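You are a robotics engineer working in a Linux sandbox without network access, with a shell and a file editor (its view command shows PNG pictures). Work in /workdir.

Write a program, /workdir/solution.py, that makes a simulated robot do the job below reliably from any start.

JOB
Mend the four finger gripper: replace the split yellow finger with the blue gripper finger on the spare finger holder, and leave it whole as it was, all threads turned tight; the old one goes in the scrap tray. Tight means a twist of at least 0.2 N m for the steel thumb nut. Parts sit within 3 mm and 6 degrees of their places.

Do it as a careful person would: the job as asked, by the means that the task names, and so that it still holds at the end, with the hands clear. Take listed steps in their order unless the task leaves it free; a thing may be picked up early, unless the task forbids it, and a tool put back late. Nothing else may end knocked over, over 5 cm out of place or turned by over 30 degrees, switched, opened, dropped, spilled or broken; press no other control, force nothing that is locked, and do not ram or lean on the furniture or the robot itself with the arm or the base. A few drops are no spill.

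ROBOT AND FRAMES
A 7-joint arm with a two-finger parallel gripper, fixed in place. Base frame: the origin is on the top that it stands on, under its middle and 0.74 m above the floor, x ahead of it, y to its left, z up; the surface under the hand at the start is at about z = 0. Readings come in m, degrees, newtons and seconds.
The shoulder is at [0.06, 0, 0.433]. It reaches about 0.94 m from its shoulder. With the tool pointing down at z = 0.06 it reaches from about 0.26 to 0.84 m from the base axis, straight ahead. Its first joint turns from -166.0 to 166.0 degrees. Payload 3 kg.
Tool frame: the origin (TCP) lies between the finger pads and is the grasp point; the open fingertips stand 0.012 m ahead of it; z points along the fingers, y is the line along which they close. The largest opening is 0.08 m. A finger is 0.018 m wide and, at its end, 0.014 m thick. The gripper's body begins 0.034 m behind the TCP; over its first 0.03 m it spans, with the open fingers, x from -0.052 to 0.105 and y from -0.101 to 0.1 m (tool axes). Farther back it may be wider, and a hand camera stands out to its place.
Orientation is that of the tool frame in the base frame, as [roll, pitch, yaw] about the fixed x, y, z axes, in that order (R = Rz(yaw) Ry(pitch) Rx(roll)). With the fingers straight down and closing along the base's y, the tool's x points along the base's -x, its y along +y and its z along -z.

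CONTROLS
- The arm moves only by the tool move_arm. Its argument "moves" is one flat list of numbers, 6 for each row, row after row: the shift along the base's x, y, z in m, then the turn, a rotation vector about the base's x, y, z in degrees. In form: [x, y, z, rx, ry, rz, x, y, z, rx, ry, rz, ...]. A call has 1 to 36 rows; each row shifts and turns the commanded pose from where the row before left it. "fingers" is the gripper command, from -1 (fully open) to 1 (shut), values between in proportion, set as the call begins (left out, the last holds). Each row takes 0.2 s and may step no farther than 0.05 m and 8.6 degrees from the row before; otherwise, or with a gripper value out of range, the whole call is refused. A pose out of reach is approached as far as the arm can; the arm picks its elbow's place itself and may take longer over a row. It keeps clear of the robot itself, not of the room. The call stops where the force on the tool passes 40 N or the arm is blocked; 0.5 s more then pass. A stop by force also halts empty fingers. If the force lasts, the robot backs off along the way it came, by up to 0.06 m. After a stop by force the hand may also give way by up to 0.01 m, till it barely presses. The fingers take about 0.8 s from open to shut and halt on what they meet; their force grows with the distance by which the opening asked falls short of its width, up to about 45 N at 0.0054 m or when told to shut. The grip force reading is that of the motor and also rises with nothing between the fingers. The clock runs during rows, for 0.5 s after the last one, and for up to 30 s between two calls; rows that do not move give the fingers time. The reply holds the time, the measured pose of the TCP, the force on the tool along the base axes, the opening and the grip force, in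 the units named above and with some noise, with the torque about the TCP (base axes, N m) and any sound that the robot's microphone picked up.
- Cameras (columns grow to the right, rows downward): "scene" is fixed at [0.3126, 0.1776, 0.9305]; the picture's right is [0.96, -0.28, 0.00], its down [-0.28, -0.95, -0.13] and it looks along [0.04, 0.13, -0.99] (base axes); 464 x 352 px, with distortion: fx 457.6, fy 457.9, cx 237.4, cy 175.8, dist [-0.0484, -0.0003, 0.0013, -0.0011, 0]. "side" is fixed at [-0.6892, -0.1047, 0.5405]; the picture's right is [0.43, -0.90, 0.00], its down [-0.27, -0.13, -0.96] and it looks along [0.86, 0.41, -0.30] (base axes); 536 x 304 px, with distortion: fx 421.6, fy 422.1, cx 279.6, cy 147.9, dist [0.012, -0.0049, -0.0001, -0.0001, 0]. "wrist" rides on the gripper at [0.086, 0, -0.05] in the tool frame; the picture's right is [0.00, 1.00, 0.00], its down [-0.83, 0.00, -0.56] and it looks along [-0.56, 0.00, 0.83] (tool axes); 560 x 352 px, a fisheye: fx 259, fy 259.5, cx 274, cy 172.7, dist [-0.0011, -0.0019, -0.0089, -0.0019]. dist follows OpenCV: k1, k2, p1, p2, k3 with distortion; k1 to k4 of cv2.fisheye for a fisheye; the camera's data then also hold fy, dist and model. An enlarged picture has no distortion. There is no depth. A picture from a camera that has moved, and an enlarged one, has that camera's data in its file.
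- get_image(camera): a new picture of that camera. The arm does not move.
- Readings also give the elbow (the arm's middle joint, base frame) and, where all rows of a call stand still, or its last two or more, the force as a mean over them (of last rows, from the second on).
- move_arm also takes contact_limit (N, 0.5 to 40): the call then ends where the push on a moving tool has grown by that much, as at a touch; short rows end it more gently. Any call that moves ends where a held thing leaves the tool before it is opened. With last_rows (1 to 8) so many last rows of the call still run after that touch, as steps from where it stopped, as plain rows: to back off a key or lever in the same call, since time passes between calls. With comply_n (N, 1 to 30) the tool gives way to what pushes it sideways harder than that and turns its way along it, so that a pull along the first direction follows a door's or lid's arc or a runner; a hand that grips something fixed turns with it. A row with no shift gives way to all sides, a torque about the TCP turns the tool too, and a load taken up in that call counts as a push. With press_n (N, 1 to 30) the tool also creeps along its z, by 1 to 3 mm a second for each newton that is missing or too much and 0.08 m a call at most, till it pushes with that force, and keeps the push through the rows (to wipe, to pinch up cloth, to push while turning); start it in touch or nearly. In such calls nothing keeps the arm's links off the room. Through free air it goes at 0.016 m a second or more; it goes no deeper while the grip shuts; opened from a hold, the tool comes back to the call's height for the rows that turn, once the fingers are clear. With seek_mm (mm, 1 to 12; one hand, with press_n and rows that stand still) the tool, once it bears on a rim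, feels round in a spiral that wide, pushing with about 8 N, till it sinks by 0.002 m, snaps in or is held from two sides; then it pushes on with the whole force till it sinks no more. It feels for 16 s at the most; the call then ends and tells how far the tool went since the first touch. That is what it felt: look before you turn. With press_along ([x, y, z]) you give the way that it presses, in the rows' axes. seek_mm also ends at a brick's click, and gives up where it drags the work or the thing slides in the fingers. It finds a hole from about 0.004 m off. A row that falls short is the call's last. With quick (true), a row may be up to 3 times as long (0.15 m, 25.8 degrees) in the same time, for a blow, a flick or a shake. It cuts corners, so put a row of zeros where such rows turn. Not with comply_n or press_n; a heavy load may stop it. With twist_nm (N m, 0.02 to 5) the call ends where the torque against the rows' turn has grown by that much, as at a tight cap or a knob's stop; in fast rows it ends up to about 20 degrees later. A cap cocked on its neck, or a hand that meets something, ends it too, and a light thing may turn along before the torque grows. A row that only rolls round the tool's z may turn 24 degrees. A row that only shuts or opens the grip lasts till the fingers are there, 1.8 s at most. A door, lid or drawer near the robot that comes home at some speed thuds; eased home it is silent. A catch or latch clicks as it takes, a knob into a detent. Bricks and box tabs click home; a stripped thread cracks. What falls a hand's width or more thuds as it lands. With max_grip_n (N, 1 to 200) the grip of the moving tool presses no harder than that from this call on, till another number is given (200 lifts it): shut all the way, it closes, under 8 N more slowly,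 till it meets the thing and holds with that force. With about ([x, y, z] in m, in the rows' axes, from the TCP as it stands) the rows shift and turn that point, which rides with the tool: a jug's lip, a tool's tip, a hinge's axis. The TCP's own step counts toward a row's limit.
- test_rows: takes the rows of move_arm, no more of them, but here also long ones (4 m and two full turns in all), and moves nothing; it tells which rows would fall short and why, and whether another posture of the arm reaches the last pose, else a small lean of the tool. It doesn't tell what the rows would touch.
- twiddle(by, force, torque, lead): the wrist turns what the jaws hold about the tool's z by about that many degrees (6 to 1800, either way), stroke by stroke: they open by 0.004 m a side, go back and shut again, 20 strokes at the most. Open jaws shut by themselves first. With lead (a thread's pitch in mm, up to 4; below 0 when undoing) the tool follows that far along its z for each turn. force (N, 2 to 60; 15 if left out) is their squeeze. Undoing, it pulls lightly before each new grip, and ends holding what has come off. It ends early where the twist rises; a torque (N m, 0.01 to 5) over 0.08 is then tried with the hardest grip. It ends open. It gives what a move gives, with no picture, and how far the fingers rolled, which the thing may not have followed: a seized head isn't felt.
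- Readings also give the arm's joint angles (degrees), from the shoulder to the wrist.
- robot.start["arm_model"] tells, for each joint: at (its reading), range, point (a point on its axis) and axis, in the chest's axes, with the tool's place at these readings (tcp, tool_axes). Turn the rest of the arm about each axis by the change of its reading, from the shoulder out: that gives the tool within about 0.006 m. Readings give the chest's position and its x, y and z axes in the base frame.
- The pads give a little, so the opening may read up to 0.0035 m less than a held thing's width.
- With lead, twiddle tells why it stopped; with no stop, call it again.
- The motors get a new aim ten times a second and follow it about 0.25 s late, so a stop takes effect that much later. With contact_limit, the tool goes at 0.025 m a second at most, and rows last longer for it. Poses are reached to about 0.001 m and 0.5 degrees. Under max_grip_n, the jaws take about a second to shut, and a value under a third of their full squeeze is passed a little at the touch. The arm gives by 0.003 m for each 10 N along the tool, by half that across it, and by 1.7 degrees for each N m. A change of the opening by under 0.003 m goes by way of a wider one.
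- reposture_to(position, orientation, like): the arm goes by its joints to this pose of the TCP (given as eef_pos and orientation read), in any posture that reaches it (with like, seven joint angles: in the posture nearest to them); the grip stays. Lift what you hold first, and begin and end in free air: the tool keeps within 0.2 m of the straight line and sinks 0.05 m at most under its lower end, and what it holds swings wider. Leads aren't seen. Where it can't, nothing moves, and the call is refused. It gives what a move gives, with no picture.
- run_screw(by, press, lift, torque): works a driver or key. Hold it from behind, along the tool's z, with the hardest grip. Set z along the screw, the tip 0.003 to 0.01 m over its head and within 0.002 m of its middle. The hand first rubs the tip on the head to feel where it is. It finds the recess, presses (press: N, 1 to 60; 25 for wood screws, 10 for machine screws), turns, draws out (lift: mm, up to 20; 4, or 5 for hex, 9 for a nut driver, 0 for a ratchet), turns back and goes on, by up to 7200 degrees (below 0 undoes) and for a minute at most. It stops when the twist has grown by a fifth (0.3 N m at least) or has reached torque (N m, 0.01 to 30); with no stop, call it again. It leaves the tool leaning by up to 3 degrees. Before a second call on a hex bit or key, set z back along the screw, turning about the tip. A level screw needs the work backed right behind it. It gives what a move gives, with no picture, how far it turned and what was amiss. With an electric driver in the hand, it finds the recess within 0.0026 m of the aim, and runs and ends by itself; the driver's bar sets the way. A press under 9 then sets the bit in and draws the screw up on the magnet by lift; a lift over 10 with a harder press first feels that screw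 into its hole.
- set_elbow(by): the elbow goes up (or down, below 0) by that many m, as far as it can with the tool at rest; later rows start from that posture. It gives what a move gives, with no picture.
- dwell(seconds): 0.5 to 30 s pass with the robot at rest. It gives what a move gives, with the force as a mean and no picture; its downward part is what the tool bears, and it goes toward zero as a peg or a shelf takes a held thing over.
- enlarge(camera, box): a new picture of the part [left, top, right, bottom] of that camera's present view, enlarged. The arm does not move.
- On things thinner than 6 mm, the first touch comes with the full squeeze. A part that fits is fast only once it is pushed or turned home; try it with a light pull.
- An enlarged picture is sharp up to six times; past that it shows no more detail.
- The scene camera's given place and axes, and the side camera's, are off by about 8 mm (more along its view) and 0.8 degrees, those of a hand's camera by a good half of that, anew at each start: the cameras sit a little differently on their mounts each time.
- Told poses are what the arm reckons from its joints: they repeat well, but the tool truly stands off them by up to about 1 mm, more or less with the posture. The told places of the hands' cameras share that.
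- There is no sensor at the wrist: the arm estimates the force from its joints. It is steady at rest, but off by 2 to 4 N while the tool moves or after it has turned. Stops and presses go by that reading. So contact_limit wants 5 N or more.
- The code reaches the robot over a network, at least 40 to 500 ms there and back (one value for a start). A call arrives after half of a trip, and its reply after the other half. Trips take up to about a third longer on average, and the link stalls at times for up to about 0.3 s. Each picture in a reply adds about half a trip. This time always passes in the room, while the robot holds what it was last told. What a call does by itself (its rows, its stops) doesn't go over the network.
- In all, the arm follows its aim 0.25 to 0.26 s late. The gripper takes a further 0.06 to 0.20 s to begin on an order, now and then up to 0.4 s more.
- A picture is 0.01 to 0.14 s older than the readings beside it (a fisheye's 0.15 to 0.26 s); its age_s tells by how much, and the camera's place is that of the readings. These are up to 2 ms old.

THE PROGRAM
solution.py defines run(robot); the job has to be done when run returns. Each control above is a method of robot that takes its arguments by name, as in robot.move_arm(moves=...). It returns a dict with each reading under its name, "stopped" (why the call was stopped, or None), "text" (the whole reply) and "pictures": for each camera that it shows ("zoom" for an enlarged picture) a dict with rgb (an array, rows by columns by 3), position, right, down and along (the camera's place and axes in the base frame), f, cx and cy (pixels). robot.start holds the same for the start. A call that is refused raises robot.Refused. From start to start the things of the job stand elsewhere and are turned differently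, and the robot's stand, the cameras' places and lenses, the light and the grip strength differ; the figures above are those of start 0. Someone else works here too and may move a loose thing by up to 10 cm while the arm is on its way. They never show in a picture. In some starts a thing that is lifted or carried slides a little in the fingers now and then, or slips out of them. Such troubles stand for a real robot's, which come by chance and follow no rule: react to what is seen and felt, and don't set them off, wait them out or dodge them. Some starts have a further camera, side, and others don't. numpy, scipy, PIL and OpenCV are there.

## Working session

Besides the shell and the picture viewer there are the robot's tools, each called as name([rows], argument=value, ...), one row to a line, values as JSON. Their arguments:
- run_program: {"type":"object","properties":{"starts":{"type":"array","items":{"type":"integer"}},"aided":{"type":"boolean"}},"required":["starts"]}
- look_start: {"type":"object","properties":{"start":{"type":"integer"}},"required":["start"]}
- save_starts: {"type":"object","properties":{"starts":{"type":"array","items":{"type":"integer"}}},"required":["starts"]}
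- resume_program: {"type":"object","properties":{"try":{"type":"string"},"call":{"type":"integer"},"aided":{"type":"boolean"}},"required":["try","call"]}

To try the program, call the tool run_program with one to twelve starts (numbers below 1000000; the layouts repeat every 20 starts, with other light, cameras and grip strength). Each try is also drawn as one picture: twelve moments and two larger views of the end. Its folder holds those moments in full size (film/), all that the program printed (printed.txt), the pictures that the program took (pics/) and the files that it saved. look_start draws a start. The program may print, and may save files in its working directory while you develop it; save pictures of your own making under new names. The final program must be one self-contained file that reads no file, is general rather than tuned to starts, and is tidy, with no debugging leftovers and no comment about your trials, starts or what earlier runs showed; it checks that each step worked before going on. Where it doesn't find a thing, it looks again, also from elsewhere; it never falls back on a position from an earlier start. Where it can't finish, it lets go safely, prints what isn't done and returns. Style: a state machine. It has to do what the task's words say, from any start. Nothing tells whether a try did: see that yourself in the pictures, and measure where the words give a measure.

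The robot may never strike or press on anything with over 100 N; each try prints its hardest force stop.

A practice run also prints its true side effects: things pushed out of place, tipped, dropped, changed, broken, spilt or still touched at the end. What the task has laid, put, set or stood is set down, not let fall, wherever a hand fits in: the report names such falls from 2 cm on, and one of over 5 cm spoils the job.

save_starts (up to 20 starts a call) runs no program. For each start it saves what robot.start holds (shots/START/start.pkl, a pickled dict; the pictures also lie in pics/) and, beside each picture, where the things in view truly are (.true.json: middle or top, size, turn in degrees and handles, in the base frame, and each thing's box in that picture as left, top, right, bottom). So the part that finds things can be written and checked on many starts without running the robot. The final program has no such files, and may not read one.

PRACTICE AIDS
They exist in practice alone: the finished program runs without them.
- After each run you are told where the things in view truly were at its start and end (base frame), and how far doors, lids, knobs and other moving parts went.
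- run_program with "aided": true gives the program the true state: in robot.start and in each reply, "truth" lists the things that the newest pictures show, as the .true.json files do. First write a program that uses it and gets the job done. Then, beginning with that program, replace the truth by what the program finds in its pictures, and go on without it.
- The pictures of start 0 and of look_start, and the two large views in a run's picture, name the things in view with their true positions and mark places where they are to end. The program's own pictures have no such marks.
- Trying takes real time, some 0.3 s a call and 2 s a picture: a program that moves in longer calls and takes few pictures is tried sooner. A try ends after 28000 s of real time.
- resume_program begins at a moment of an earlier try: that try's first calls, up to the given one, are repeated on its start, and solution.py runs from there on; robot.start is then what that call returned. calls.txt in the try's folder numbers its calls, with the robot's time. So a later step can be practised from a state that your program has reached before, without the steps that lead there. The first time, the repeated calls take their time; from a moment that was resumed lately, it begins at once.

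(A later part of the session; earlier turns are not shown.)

```bash
cd /workdir && cat src/55_arm.py src/60_pilot.py
```

```text
# ---------------------------------------------------------------- the robot

class Arm:
    """The robot's controls with its latest readings. `aim` is the pose that it was last told."""

    def __init__(self, robot):
        self.robot = robot
        self.note(robot.start)
        self.aim = self.tool
        self.wrist_picture = robot.start["pictures"]["wrist"]
        self.mount = inverse(self.tool) @ View(self.wrist_picture).frame
        self.steady = True

    def note(self, reply):
        self.tool = pose(reply["eef_pos"])
        self.tool[:3, :3] = Rotation.from_euler("xyz", reply["orientation"], degrees=True).as_matrix()
        self.joints, self.opening = np.array(reply["joint angles"], float), reply["opening"]
        self.force, self.torque = np.array(reply["wrist_force"]), np.array(reply["ft_torque"])
        self.steady = False

    def move(self, *poses, stride=0.025, swing=8.51, wait=0, **options):
        """Goes through the poses after `wait` rows at rest. True if a limit among the options ended the move."""
        rows = [np.zeros(6)] * wait
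        for step in along([self.aim, *poses], stride, swing):
            shift, turn = difference(self.aim, step)
            shift, turn = shift.round(4), turn.round(1)
            self.aim = pose(self.aim[:3, 3] + shift, turn) @ pose(-self.aim[:3, 3]) @ self.aim
            rows.append(np.r_[shift, turn])
        for first in range(0, len(rows), 36):
            reply = self.robot.move_arm(moves=np.ravel(rows[first:first + 36]).tolist(), **options)
            self.note(reply)
            if stop := reply["stopped"]:
                self.aim = self.tool
                if "left the tool" in stop:
                    raise Slipped("the part slipped out of the jaws")
                if "asked" not in stop:
                    raise Trouble(stop)
                return True
        return False

    def follow(self, way):
        """Goes along a way through free air."""
        self.aim = self.tool
        self.move(*way, way[-1])
        shift, turn = difference(self.tool, way[-1])
        if np.linalg.norm(shift) > 0.006 or np.linalg.norm(turn) > 3:
            self.aim = self.tool
            raise Trouble("the arm fell short of its aim")

    def trim(self):
        """Takes half of the arm's present error off its next moves."""
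        shift, turn = difference(self.aim, self.tool)
        self.aim = pose(self.aim[:3, 3] + shift / 2, turn / 2) @ pose(-self.aim[:3, 3]) @ self.aim

    def feel(self, z, stride, limit=6.0):
        """Goes straight up or down to height z. False if something stays in the way."""
        for _ in range(5):
            before = self.tool[2, 3]
            if not self.move(at_height(self.aim, z), stride=stride, contact_limit=limit):
                return abs(self.tool[2, 3] - z) < 0.0012
            if abs(self.tool[2, 3] - before) < 0.001:
                break
            stride = min(stride, 0.001)
        return False

    def spread(self, opening):
        self.move(wait=1, fingers=float(np.clip(1 - opening / 0.04, -1, 1)))

    def shut(self, squeeze):
        self.move(wait=1, fingers=1.0, max_grip_n=squeeze)
        self.move(wait=3)

    def reposture(self, goal, joints):
        orientation = Rotation.from_matrix(goal[:3, :3]).as_euler("xyz", degrees=True)
        try:
            reply = self.robot.reposture_to(position=goal[:3, 3].tolist(), orientation=orientation.tolist(), like=joints.tolist())
        except self.robot.Refused:
            return False
        self.note(reply)
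        self.aim = self.tool
        if reply["stopped"]:
            raise (Slipped if "left the tool" in reply["stopped"] else Trouble)(reply["stopped"])
        return True

    def look(self, points=None, margin=0.0):
        """The wrist camera's view; if points are given, enlarged to show just them and a margin."""
        if not self.steady:
            self.note(self.robot.dwell(seconds=0.5))
            self.steady = True
        frame, screens = self.tool @ self.mount, jaws(self.tool, self.opening)
        if points is not None:
            wide = View(self.wrist_picture, frame)
            pixels = wide.project(points)
            half = max(40, int(np.ptp(pixels, axis=0).max() / 2 + margin * wide.scale(points.mean(0))))
            if half < 150:
                middle = np.clip((pixels.min(0) + pixels.max(0)).astype(int) // 2, half, wide.size - half)
                reply = self.robot.enlarge(camera="wrist", box=np.r_[middle - half, middle + half].tolist())
                return View(reply["pictures"]["zoom"], frame, screens)
        return View(self.robot.get_image(camera="wrist")["pictures"]["wrist"], frame, screens)

    def facing(self, point, yaw, lean, distance):
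        """The tool's pose at which the wrist camera faces the point from this distance."""
        tool = hand_pose((0, 0, 0), yaw, lean)
        return pose(point - apply(tool @ self.mount, (0, 0, distance))) @ tool


# ---------------------------------------------------------------- finding ways

SHOULDER = np.array([0.06, 0.0])
POST = np.array([-0.17, 0.175])
HIGH = 0.34       # the hand is above everything on the bench
LOW = 0.115       # the hand and its load are above any loose part
DROOP = 0.25      # slope by which a held part may sag in the jaws
EASE = 6.0        # degrees that a joint keeps from its limits


def arc(start, goal, spin):
    """Poses from start to goal that go round the robot, turning by a further `spin` degrees."""
    ends = [complex(*(end[:2, 3] - SHOULDER)) for end in (start, goal)]
    shift, turn = difference(start, goal)
    count = int(max(np.linalg.norm(shift) / 0.018, np.linalg.norm(turn + spin * UP) / 6)) + 1
    steps = []
    for share in np.arange(count + 1) / count:
        point = ends[0] * (ends[1] / ends[0]) ** share
        step = yawed(spin * share) @ pose(turn=turn * share) @ start
        step[:3, 3] = (*(SHOULDER + (point.real, point.imag)), start[2, 3] + shift[2] * share)
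        steps.append(step)
    return steps


class Pilot:
    """Knows what stands on the bench, and takes the hand from place to place clear of it."""

    def __init__(self, arm, start):
        self.arm, self.model = arm, Kinematics(start)
        self.fixtures, self.parts = [(STAND, SAME)], []
        self.leaflet = None
        self.held, self.grasp = None, None      # the part in the jaws and its pose in the tool frame

    def things(self, *but):
        known = [part for part in self.parts if (part.mounted or not part.lost) and part is not self.held and part not in but]
        return self.fixtures + [(part.shape, part.place) for part in known]

    def gap(self, points, *but):
        """Distance from the points to the nearest thing, up to 3 cm."""
        things = self.things(*but) + ([] if self.leaflet is None else [(LEAFLET, self.leaflet)])
        return min(shape.gap(apply(inverse(place), points)) for shape, place in things)

    def hand(self, tool, opening):
        """Points on the palm and on the jaws."""
        return apply(tool, PALM.cloud(0.007)), np.vstack([apply(place, JAW.cloud(0.004)) for _, place in jaws(tool, opening)])

    def tightness(self, tool, opening, *but):
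        """From 0 to 1, how tight the room is for the hand to come straight down to this pose; None if there is none."""
        palm, tips = self.hand(tool, opening)
        least = palm[:, 2].min()
        if tips[:, 2].min() < 0.0005:
            return None
        for rise in (0, 0.015, 0.03, 0.05, 0.07, 0.09, 0.12):
            least = min(least, self.gap(palm + rise * UP, *but))
            if least < 0.0015 or self.gap(tips + (rise + 0.002) * UP, *but) < 0.002:
                return None
        return max(0.0, 1 - least / 0.02) ** 2

    def is_free(self, tool, load, *but):
        """Whether the hand may pass here with its load, a part and its pose in the tool frame."""
        points = self.hand(tool, self.arm.opening + 0.02)
        if load:
            cloud = apply(tool @ load[1], load[0].shape.cloud(0.005))
            points += (cloud - DROOP * np.linalg.norm(cloud[:, :2] - tool[:2, 3], axis=1, keepdims=True) * UP,)
            but += (load[0],)
        points = np.vstack(points)
        return points[:, 2].min() > (HIGH - 0.045 if self.leaflet is None else LOW) and self.gap(points, *but) > 0.011

    @property
    def load(self):
        return self.held and (self.held, self.grasp)

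    def route(self, start, goal, load, spin=0):
        """The lowest free way: straight up or down, across, and straight to the goal."""
        for z in np.arange(min(start[2, 3], goal[2, 3]), HIGH + 0.1, 0.012):
            steps = arc(at_height(start, z), at_height(goal, z), spin)
            if all(self.is_free(step, load) for step in steps[len(steps) // 2:] + steps[:len(steps) // 2]):
                return [steps[0], *steps, steps[-1], goal]
        raise Trouble("there is no free way")

    def link_room(self, joints):
        """The room that elbow, forearm and wrist have, on the scale of EASE."""
        balls = self.model.links(joints)
        gaps = [balls[..., 2] - 0.03, np.linalg.norm(balls[..., :2] - POST, axis=2) - 0.025]
        if self.leaflet is not None:
            _, y, z = np.moveaxis(apply(inverse(self.leaflet), balls), -1, 0)
            gaps += [y + 0.19, 0.84 * y + 0.54 * z]
        for shape, place in self.things():
            if shape in (FINGER, STAND):
                local = apply(inverse(place), balls)
                gaps.append(np.linalg.norm(local - np.clip(local, *shape.extent), axis=2))
        return 400 * (np.min(gaps, (0, 2)) - LINK)

    def ease(self, joints, poses):
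        """For each posture, how well it keeps from limits, sudden swings and things while the tool follows the poses."""
        ease = np.full(len(joints), 99.0)
        for step in along(poses, 0.02, 6.5):
            if not (ease > 0).any():
                break
            moved, reached = self.model.solve(joints, step, 3)
            ease = np.minimum.reduce([ease, self.model.margin(moved), np.where(reached, 99, -99),
                                      25 - np.abs(moved - joints).max(1), self.link_room(moved)])
            joints = moved
        return ease

    def direct_way(self, goal, onward):
        """A way to the goal, from which the arm can go on through `onward`, without a change of posture."""
        tool, joints = self.arm.tool, self.arm.joints[None]
        turn, needed = difference(tool, goal)[1][2], np.clip(self.ease(joints, [tool, tool])[0] - 1, 0, EASE)
        for spin in (0, -360 * np.sign(turn))[:1 + (abs(turn) > 60)]:
            way = self.route(tool, goal, self.load, spin)
            if self.ease(joints, [tool, *way, *onward])[0] > needed:
                return way
        return None

    def can_swing(self, start, end, sag=0.0):
        """Whether arm and hand stay free as the joints go straight from start to end, also if the hand sags."""
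        line = np.linspace(start, end, int(np.abs(end - start).max() / 6) + 12)[1:-1]
        return self.link_room(line).min() > 0 and all(self.is_free(raised(tool, -sag), self.load) for tool in self.model.forward(line)[0])

    def lifted(self, joints):
        """A posture near this one, and freely reached from it, that has the hand high up. None if there is none."""
        here = self.model.tool_at(joints)[:3, 3]
        if here[2] > HIGH - 0.02:
            return joints
        tries = np.random.default_rng(0).normal(joints, (8, 25, 8, 15, 8, 20, 1), (3000, 7))
        tries = tries[(self.model.margin(tries) > EASE) & (self.link_room(tries) > EASE)]
        points = self.model.forward(tries)[0][:, :3, 3]
        order = np.argsort(np.linalg.norm(points - here, axis=1) + 0.001 * np.linalg.norm(tries - joints, axis=1))
        return next((high for high in tries[order][points[order, 2] > HIGH - 0.015][:8] if self.can_swing(joints, high)), None)

    def postures_for(self, goal, onward):
        """Postures at the goal from which the arm can go on through `onward`, the best first."""
        postures = self.model.postures(goal)
        ease = self.ease(postures, [goal, goal, *onward])
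        order = np.argsort(0.01 * np.abs(postures - self.arm.joints).max(1) + 0.05 * np.abs(postures[:, 2]) - np.minimum(ease, 18))
        return postures[order][ease[order] > EASE]

    def change_posture(self, goal, onward):
        """Goes to the goal by the joints, over two high postures, into one that suits `onward`. False if there is none."""
        arm = self.arm
        for joints in self.postures_for(goal, onward)[:20]:
            if not self.is_free(arm.tool, self.load):
                arm.follow(self.route(arm.tool, arm.tool, self.load)[:1])
            top, over = self.lifted(arm.joints), self.lifted(joints)
            if top is not None and over is not None and self.can_swing(top, over, 0.04):
                if all(np.abs(step - arm.joints).max() < 5 or arm.reposture(self.model.tool_at(step), step) for step in (top, over, joints)):
                    arm.follow([goal])
                    return True
        return False

    def go(self, choices):
        """Goes to the first of the choices (cost, goal, onward poses, ...) that the arm can manage, and returns that choice.

        A change of posture counts as a further cost.
        """
        tries = [(choice[0] + extra, extra, choice) for choice in choices for extra in (0.0, 1.2)]
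        for _, reposture, choice in sorted(tries, key=HEAD):
            if reposture:
                if self.change_posture(*choice[1:3]):
                    return choice
            elif way := self.direct_way(*choice[1:3]):
                self.arm.follow(way)
                return choice
        raise Trouble("the arm has no way to get there")

    def go_to_see(self, point, distance, leans, earlier=(), thing=None):
        """Takes the camera to where it has a clear view of the point, from another side than in the earlier views."""
        choices = []
        target = point + 0.012 * np.vstack([np.eye(3), -np.eye(3)[:2]])
        present = heading(self.arm.tool[:3, 0])
        for turn, lean in product((0, 35, -35, 70, -70, 105, -105, 140, -140, 180), leans):
            for further in np.arange(0, 0.3, 0.025):
                tool = self.arm.facing(point, present + turn, lean, distance + further)
                if self.is_free(tool, self.load):
                    view = View(self.arm.wrist_picture, tool @ self.arm.mount)
                    screens = self.things(thing) + ([(self.held.shape, tool @ self.grasp)] if self.held else [])
                    likeness = max([unit(point - view.eye) @ unit(point - other.eye) for other in earlier], default=0)
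                    cost = 2 * view.hidden(target, screens, 0).mean() + 8 * max(0, likeness - 0.8) + abs(turn) / 200 + 5 * further
                    choices.append((cost, tool, ()))
                    break
        self.go(choices)
```

```bash
cd /workdir && cat src/65_eyes.py src/70_plans.py
```

```text
# ---------------------------------------------------------------- seeing the parts

class Eyes:
    """Keeps the places of the parts up to date, with the wrist camera."""

    def __init__(self, arm, pilot):
        self.arm, self.pilot = arm, pilot
        self.base = self.table_shade = self.map = None

    def overview(self, point, turn=0.0):
        """A wide view from high above the point, or from the nearest place that the arm reaches."""
        outward = point[:2] - SHOULDER
        point = np.r_[SHOULDER + unit(outward) * np.clip(np.linalg.norm(outward), 0.33, 0.62), 0]
        self.pilot.go([(abs(extra) / 90, self.arm.facing(point, heading(-outward) + turn + extra, 25, 0.45), ())
                       for extra in (0, 40, -40, 90, -90, 180)])
        return self.arm.look()

    def find_base(self):
        """Rough pose of the gripper and its split finger's slot, as the wrist camera sees them from above."""
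        robot = self.arm.robot
        views = [View(picture) for picture in robot.start["pictures"].values()]
        for azimuth in (0, 60, -60, 120, -120, None):
            score, base, _ = max(map(find_gripper, views), key=HEAD)
            if score > 0.55:
                view = self.overview(base[:3, 3])
                score, base, split = find_gripper(view)
                if score > 0.7:
                    return base, split, view
            if azimuth is not None:
                views = [self.overview(apply(yawed(azimuth), (0.5, 0, 0))), View(robot.get_image(camera="scene")["pictures"]["scene"])]
        raise Trouble("the gripper to be mended is nowhere to be seen")

    def map_bench(self, base, first):
        """Finds the table's shade, its bare places and the leaflet."""
        views = [first] + [self.overview(apply(base, (x, y, 0)), turn) for x, y, turn in
                           ((0.16, 0.08, -25), (0.1, -0.05, 20), (-0.12, -0.04, 0), (-0.1, 0.1, -25))]
        ring = apply(base, level(np.vstack([circle(radius, count=90) for radius in (0.12, 0.14, 0.16)]), 0))
        shades = np.vstack([sample(view.shades, view.project(ring)) for view in views])
        company = (np.linalg.norm(shades[:, None] - shades[None], axis=2) < 0.04)
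        self.table_shade = np.median(shades[company[company.sum(1).argmax()]], 0)
        self.map = TableMap(base)
        for view in views:
            self.map.add(view, colours(view, self.table_shade)["table"])
        self.pilot.leaflet = self.map.leaflet()
        return views

    def calibrate(self, base, group):
        """Exact pose of the gripper, and with it the true mount of the wrist camera, from views of the group all round."""
        views, centre = [], apply(base, (0, 0, 0.08))
        for lean in (35, 0, 20, 5):
            self.pilot.go_to_see(centre, 0.22, (lean,), views)
            views.append(self.arm.look())
        for doubt, camera_doubt in (((0.008, 0.008, 0.002, 0, 0, 4), (0.005, 0.8)), ((0.002, 0.002, 0.001, 0, 0, 1), (0.002, 0.4))):
            base, support = fit(group, base, views, doubt, camera_doubt=camera_doubt)
        if support < 0.55:
            raise Trouble("the gripper does not look as it should")
        self.arm.mount = inverse(self.arm.tool) @ views[-1].frame
        self.base = base

    def riders(self, view):
        """The jaws and what they hold."""
        return view.screens + ([(self.pilot.held.shape, self.arm.tool @ self.pilot.grasp)] if self.pilot.held else [])

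    def matcher(self, view, part):
        """The part's colour in the view, leaving out where something else may hide it or be taken for it."""
        masks, scale = colours(view, self.table_shade), view.scale(self.base[:3, 3] + BODY_Z * UP)
        known = [other for other in self.pilot.parts if other is not part and other is not self.pilot.held and not other.lost]
        alike = [(other.shape, other.place) for other in known if other.shape in (part.shape, FINGER)
                 or other.kind.colour == part.kind.colour and other.kind is not RETAINER]
        colour, skip = masks[part.kind.colour], view.paint(alike + self.riders(view), 1 + 0.002 * scale)
        if part.kind.colour == "blue":
            skip |= view.paint([(PORT, self.base)], 2)
        if part.kind.colour == "plain":
            plate = view.paint([(PLATE, other.place) for other in known if other.kind is RETAINER])
            skip |= view.paint([(BODY, self.base)], 2) & ~plate | grown(plate, 2) & grown(~plate, 2)
            colour = np.where(plate, (colour | masks["table"]) & highlights(view, 0.035 * scale), colour)
        return Match(view, part.shape, colour, skip)

    def watch(self, view):
        """Marks those loose parts as lost in whose place the view shows bare table. True if all are still there."""
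        table = colours(view, self.table_shade)["table"] & ~view.paint(self.riders(view), 3)
        self.map.add(view, table)
        for part in self.pilot.parts:
            if not part.lost and part is not self.pilot.held and part.shape.bottom(part.place) < 0.02:
                if view.shows(view.project(part.shape.middle(part.place)), 10):
                    inside = ~grown(~view.paint(coloured(part.shape, part.place)), 2)
                    part.lost = inside.sum() > 20 and table[inside].mean() > 0.35
        return not any(part.lost for part in self.pilot.parts)

    def resting(self, part, pixels):
        """All poses in which the part could rest with its middle at these pixels, each in its view."""
        places = []
        for support, (rest, period) in product((0.0, TRAY_FLOOR, 0.008, BODY_Z, 0.08), part.kind.rests):
            height = support + part.shape.middle(rest)[2] - part.shape.bottom(rest)
            middle = np.mean([view.spot(pixel, height) for view, pixel in pixels], 0)
            if abs(self.support_under(part, middle) - support) < 0.002 and STAND.gap(middle[None]) > 0:
                turned = [yawed(yaw) @ rest for yaw in np.arange(0, max(period, 1), 15)]
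                places += [pose(middle - part.shape.middle(rest)) @ rest for rest in turned]
        return places

    def support_under(self, part, point):
        """Height of what lies beneath the point."""
        tops = [0.0]
        for shape, place in self.pilot.things(part):
            top = {BODY: BODY_Z, PLATE: 0.004, TRAY: TRAY_FLOOR}.get(shape)
            if top and shape.gap(np.r_[apply(inverse(place), point)[:2], top - 0.001][None]) < 0:
                tops.append(place[2, 3] + top)
        return max(tops)

    def sightings(self, view, part):
        """Points at which the view shows a patch like the part, the likeliest first."""
        match, found = self.matcher(view, part), []
        mask = ndimage.binary_opening(match.colour & match.judged) & view.shows(np.dstack(np.indices(view.size[::-1])[::-1]))
        for pixel, area in blobs(mask, 12)[:30]:
            point = view.spot(pixel, 0.02)
            size = np.sqrt(area) / view.scale(point) / np.linalg.norm(np.subtract(*part.shape.extent))
            if 0.12 < size < 1 and np.linalg.norm(point[:2] - SHOULDER) < 0.85 and apply(inverse(self.pilot.leaflet), point)[1] > -0.01:
                score, place = max(((match(place), place) for place in self.resting(part, [(view, pixel)])), key=HEAD, default=(0, None))
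                if score > 0.25:
                    found.append(((0 if part.place is None else apart(place, part.place)) - score, part.shape.middle(place)))
        return [point for _, point in sorted(found, key=HEAD)]

    def examine(self, part, point):
        """Looks at the point from two sides. True if the part lies there, in whatever way; its place is then known."""
        size, views = np.linalg.norm(np.subtract(*part.shape.extent)) / 2, []
        for _ in range(2):
            self.pilot.go_to_see(point, 0.17 + size, (0, 20), views, part)
            views.append(self.arm.look(point[None], 1.2 * size + 0.025))
        score, place = self.recognise(part, point, views)
        if score > 1.0:
            part.place, part.lost = place, False
        return not part.lost

    def guesses(self, part, point, matches):
        """Poses that the part may have near the point: resting in any way on its patch, or on the way to its seat."""
        pixels = []
        for match in matches:
            patches = blobs(ndimage.binary_opening(match.colour & match.judged, iterations=2), 30)[:4]
            if patches:
                near = match.view.project(point)
                pixels.append((match.view, max(patches, key=lambda patch: np.sqrt(patch[1]) - np.linalg.norm(patch[0] - near))[0]))
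        guesses = self.resting(part, pixels) if pixels else []
        if part.seat is not None and np.linalg.norm(point[:2] - part.seat[:2, 3]) < 0.04:
            for rise, pitch in product(np.arange(0, part.kind.entry, 0.005), (0,) if part.round else (0, -6, 6, -12, 12)):
                guesses.append(raised(part.seat, rise) @ pose(turn=(0, pitch, 0)))
        return guesses

    def recognise(self, part, point, views):
        """Score (up to 2) and pose of the best match of the part's colour and edges in the views."""
        matches = [self.matcher(view, part) for view in views]

        def colour_score(place):
            return np.mean([match(place) for match in matches])

        scored = sorted(((colour_score(place), place) for place in self.guesses(part, point, matches)), key=lambda entry: -entry[0])
        scored = [(score, place) for score, place in scored if score > max(0.15, scored[0][0] - 0.35)]
        stances = [[place for _, place in scored if round(tilt_of(place) / 90) == stance][:7] for stance in range(3)]
        best = (0.0, None)
        for place in sum(stances, []):
            place = climb(colour_score, place, 0.003, 0)[1]
            loose = 6 if part.shape.bottom(place) > 0.02 else 1.5
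            place, support = fit([(part.shape, SAME)], place, views, (0.003, 0.003, 0.0005 * loose, loose, loose, 9), self.pilot.things(part))
            best = max(best, (support + colour_score(place), place), key=HEAD)
        return best

    def confirm(self, part, views=None):
        """Checks a part near its known place, by a close look unless views are given. True if it is there; the place is then corrected."""
        views = views or [self.arm.look(apply(part.place, part.shape.vertices), 0.015)]
        doubt = (0.003, 0.003, 0, 0, 0, 4)
        if part.mounted:
            doubt = (0.0005, 0.0005, 0.003, 0.3, 0.3, 0) if part.round else (0.001, 0.001, 0.002, 1, 1, 2)
        place, support = fit([(part.shape, SAME)], part.place, views, doubt, self.pilot.things(part))
        match = max(self.matcher(view, part)(place) for view in views)
        part.lost = support < 0.35 or support + match < 0.9
        if not part.lost:
            part.place = place
            if part.mounted and part.seated and abs(place[2, 3] - part.seat[2, 3]) < 0.0018:
                part.place = pose(views[0].spot(views[0].project(place[:3, 3]), part.seat[2, 3]) - place[:3, 3]) @ levelled(place)
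        return not part.lost

    def look_at_hand(self, *places):
        """A close look at the held part, and at these other places for it."""
        outlines = [apply(place, self.pilot.held.shape.vertices) for place in (self.arm.tool @ self.pilot.grasp, *places)]
        return self.arm.look(np.vstack(outlines), 0.012)

    def locate_in_hand(self, view):
        """The pose of the held part in the jaws."""
        part, grasp, tool = self.pilot.held, self.pilot.grasp, self.arm.tool
        screens = [(shape, inverse(tool) @ place) for shape, place in self.pilot.things()]
        for doubt, enough in (((0.002, 0.0007, 0.002, 1.5, 4, 2), 0.6), ((0.005, 0.001, 0.006, 3, 14, 4), 0.45)):
            shift, support = fit([(part.shape, grasp)], SAME, [view.relative_to(tool)], doubt, screens)
            if support > enough:
                slide, turn = difference(grasp, shift @ grasp)
                return pose(slide) @ grasp if part.round and np.linalg.norm(turn) < 3.5 else shift @ grasp
        raise Trouble(f"the {part.name} does not sit in the jaws as it should")

    def moved_in_hand(self):
        """Whether the held part has slid or turned in the jaws; its pose there is then corrected."""
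        grasp = self.locate_in_hand(self.look_at_hand())
        slide, turn = difference(self.pilot.grasp, grasp)
        if moved := np.linalg.norm(slide) > 0.0015 or np.linalg.norm(turn) > 1.3:
            self.pilot.grasp = grasp
        return moved

    def seat_offset(self, view):
        """By how much this view shows the held part's seat off its known place."""
        part, things = self.pilot.held, self.pilot.things()
        guides = (BODY,) if part.shape is FINGER else (STUD, PLATE)
        group = [(shape, inverse(part.seat) @ place) for shape, place in things if shape in guides]
        screens = [(shape, place) for shape, place in things if shape not in guides] + self.riders(view)
        seat, support = fit(group, part.seat, [view], (0.002, 0.002, 0.0007, 0, 0, 0.7), screens)
        if support < 0.4:
            raise Trouble(f"the seat of the {part.name} does not look as it should")
        return (seat - part.seat)[:3, 3] * (1, 1, 0)


# ---------------------------------------------------------------- choosing grips and places

SLACK = 0.014     # by how much the jaws open wider than a part
SWEEP = 34.0      # degrees that the hand turns a nut to either side


def tip_depth(lean):
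    """How far the jaws reach below the grasp point."""
    return 0.012 * np.cos(np.radians(lean)) + 0.009 * abs(np.sin(np.radians(lean)))


class Planner:
    """Lists ways to grip a part and to put it down, each with a cost, the cheapest first."""

    def __init__(self, pilot, eyes, tray):
        self.pilot, self.eyes, self.tray = pilot, eyes, tray
        self.kept = None        # place on the table that is kept free for the plate

    def keep_room_for(self, plate):
        for _, tool, width in self.grips(plate, False):
            grasp = inverse(tool) @ plate.place
            for _, place in islice(self.on_table(plate, tool, grasp, width), 20):
                put = place @ inverse(grasp)
                if len(self.pilot.postures_for(raised(put, 0.12), [put])):
                    self.kept = place
                    return

    def inward(self, part):
        """The hand's yaw at a stud: with the camera over the gripper, the palm leans clear of its fingers."""
        return heading(self.eyes.base[:3, 3] - part.seat[:3, 3])

    def above(self, tool, load, least):
        """The pose over `tool`, at least `least` higher, at which hand and load are above all loose parts."""
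        lowest = min(points[:, 2].min() for points in self.pilot.hand(tool, 0))
        if load:
            sag = DROOP * apart(tool, tool @ load[1]) * 1.5
            least, lowest = least + sag, min(lowest, load[0].shape.bottom(tool @ load[1]) - sag)
        return raised(tool, max(least, LOW + 0.004 - lowest))

    def sweep(self, part, tool):
        """The poses that the hand goes through if it turns the part here."""
        at_stud = part.kind is THUMB_NUT and apart(tool, part.seat) < 0.015
        return [tool, spun(tool, SWEEP), spun(tool, -SWEEP), tool] if at_stud else [tool]

    def tightness(self, part, tool, width, *but):
        """The tightest of the hand's poses when it works on the part here; None if there is no room."""
        if part is self.pilot.held:
            tool = raised(tool, 0.003)      # if it has slid in the jaws, they may touch down just before it does
        tight = self.pilot.tightness(tool, width + SLACK, *but)
        for step in along(self.sweep(part, tool)[:3], 1, 5) if tight is not None else ():
            if self.pilot.gap(self.pilot.hand(step, 0)[0], *but) < 0.0035:
                return None
        return tight

    def grips(self, part, to_turn_over):
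        """Cost, tool pose and width of each free grip on the part."""
        place, options = part.place, []
        cloud = apply(place, part.shape.cloud(0.005))
        usual = self.inward(part) if part.round else heading(SHOULDER - place[:2, 3])
        for point, closing, width, cost in part.kind.holds:
            centre = apply(place, point)
            bottom = cloud[np.linalg.norm(cloud[:, :2] - centre[:2], axis=1) < 0.02, 2].min()
            if closing is None and abs(place[2, 2]) > 0.8:
                yaws = usual + np.arange(0, 360, 180 if part.mounted else 22.5)
            else:
                line = unit(np.cross(place[:3, 2], UP)) if closing is None else place[:3, :3] @ closing
                yaws = heading(line) + np.array((90, -90) if abs(line[2]) < 0.4 else ())
            for yaw, lean in product(yaws, (-26, -15, 35, 46) if to_turn_over else (part.kind.lean, part.kind.lean + 10, 38, 0, -part.kind.lean)):
                tool = hand_pose((*centre[:2], max(centre[2] + part.kind.rise * (not to_turn_over), bottom + 0.0012 + tip_depth(lean))), yaw, lean)
                behind = not to_turn_over and (part.shape.middle(place) - centre)[:2] @ tool[:2, 0] < -0.03
                awkward = 0 if to_turn_over else abs(abs(lean) - part.kind.lean) / 15 + 0.5 * (lean < 0) + 2 * behind
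                options.append((cost + awkward + abs(wrap(yaw - usual)) / 120, tool, width))
        for cost, tool, width in sorted(options, key=HEAD):
            tight = self.tightness(part, tool, width, part if to_turn_over else None)
            if tight is not None and len(self.pilot.postures_for(self.above(tool, None, 0.05), self.sweep(part, tool))):
                yield cost + tight, tool, width

    def with_room(self, part, grasp, width, options, gap):
        """Those of the options (cost, place) at which the part keeps `gap` from other things and the hand has room."""
        for cost, place in sorted(options, key=HEAD):
            if gap and self.pilot.gap(apply(raised(place, 0.005), part.shape.cloud(0.005)), part) < gap:
                continue
            if (tight := self.tightness(part, place @ inverse(grasp), width, part)) is not None:
                yield cost + tight, place

    def on_seat(self, part, tool, grasp, width):
        if tilt_of(tool @ grasp) > 30:
            return []
        options = [(0.0, part.seat)]
        if part.round:
            turn = self.inward(part) - heading((part.seat @ inverse(grasp))[:3, 0])
            options = [(extra / 180, spun(part.seat, turn + extra)) for extra in (0, 180)]
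        return self.with_room(part, grasp, width, options, 0)

    def in_tray(self, part, tool, grasp, width):
        options, held = [], tool @ grasp
        for spin in range(-180, 180, 30):
            place = spun(levelled(held) if tilt_of(held) < 30 else held, spin)
            place = pose(self.tray.place[:3, 3] - part.shape.middle(place)) @ place
            options.append((abs(spin) / 90, raised(place, TRAY_FLOOR - part.shape.bottom(place))))
        return self.with_room(part, grasp, width, options, 0.004)

    def on_table(self, part, tool, grasp, width):
        """Places on the bare table near by. A part that lies wrongly comes to rest one quarter turn nearer to upright."""
        held = tool @ grasp
        rest = self.turned_over(part, tool, grasp, width) if tilt_of(held) > 30 else levelled(held)
        if rest is None:
            return []
        if tilt_of(held) <= 30:
            rest = raised(rest, -part.shape.bottom(rest))
        steps = np.arange(-0.4, 0.41, 0.02)
        spots = apply(self.eyes.base, [(x, y, 0) for x in steps for y in steps])
        costs = 7 * np.linalg.norm(spots[:, :2] - held[:2, 3], axis=1)
        costs += 12 * np.maximum(0, 0.12 - np.linalg.norm(spots - self.tray.place[:3, 3], axis=1))
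        if part.shape is FINGER:
            costs += 30 * np.maximum(0, 0.18 - np.linalg.norm(spots - self.eyes.base[:3, 3], axis=1))
        if part.kind is not RETAINER:
            costs += 8 * np.maximum(0, apply(inverse(self.pilot.leaflet), spots)[:, 1] - 0.12)      # away from the table's edge
            if self.kept is not None:
                beside = (np.abs(apply(inverse(self.kept), spots)[:, :2]) - (0.102, 0.045)).max(1)
                costs += np.interp(beside, (0.035, 0.04, 0.1), (5, 1, 0))
        options = []
        for spin in (0, 30, -30, 60, -60, 90, -90):
            place = pose((*-rest[:2, 3], 0)) @ spun(rest, spin)
            room = self.eyes.map.room(apply(place, part.shape.vertices[::3]) + spots[:, None]).min(1)
            reach = np.linalg.norm(spots[:, :2] + (place @ inverse(grasp))[:2, 3] - SHOULDER, axis=1)
            total = costs + abs(spin) / 90 + 30 * np.maximum(0, 0.05 - room) + 15 * np.maximum(0, np.abs(reach - 0.5) - 0.12)
            options += [(total[i], pose(spots[i]) @ place) for i in np.flatnonzero((room > 0.012) & (np.abs(reach - 0.52) < 0.24))]
        return self.with_room(part, grasp, width, options, 0.02)

    def turned_over(self, part, tool, grasp, width):
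        """The pose just over the table from which the part, let go, settles a quarter turn nearer to upright."""
        wanted = 90 if tilt_of(tool @ grasp) > 135 else 0
        lean = np.degrees(np.arctan2(tool[2, 0], -tool[2, 2]))
        options = []
        for new_lean in range(-60, 81, 2):
            turned = tool @ pose(turn=(0, new_lean - lean, 0))
            short = abs(tilt_of(turned @ grasp) - wanted)
            palm, tips = self.pilot.hand(turned, width + SLACK)
            bottom = part.shape.bottom(turned @ grasp)
            floor = min(bottom, palm[:, 2].min() - 0.0035, tips[:, 2].min() - 0.001)
            if short < (3 if part.shape is FINGER else 20 if wanted == 0 else 14) and bottom - floor < 0.007:
                options.append((short + 1500 * (bottom - floor), raised(turned @ grasp, -floor)))
        return min(options, key=HEAD, default=(0, None))[1]
```

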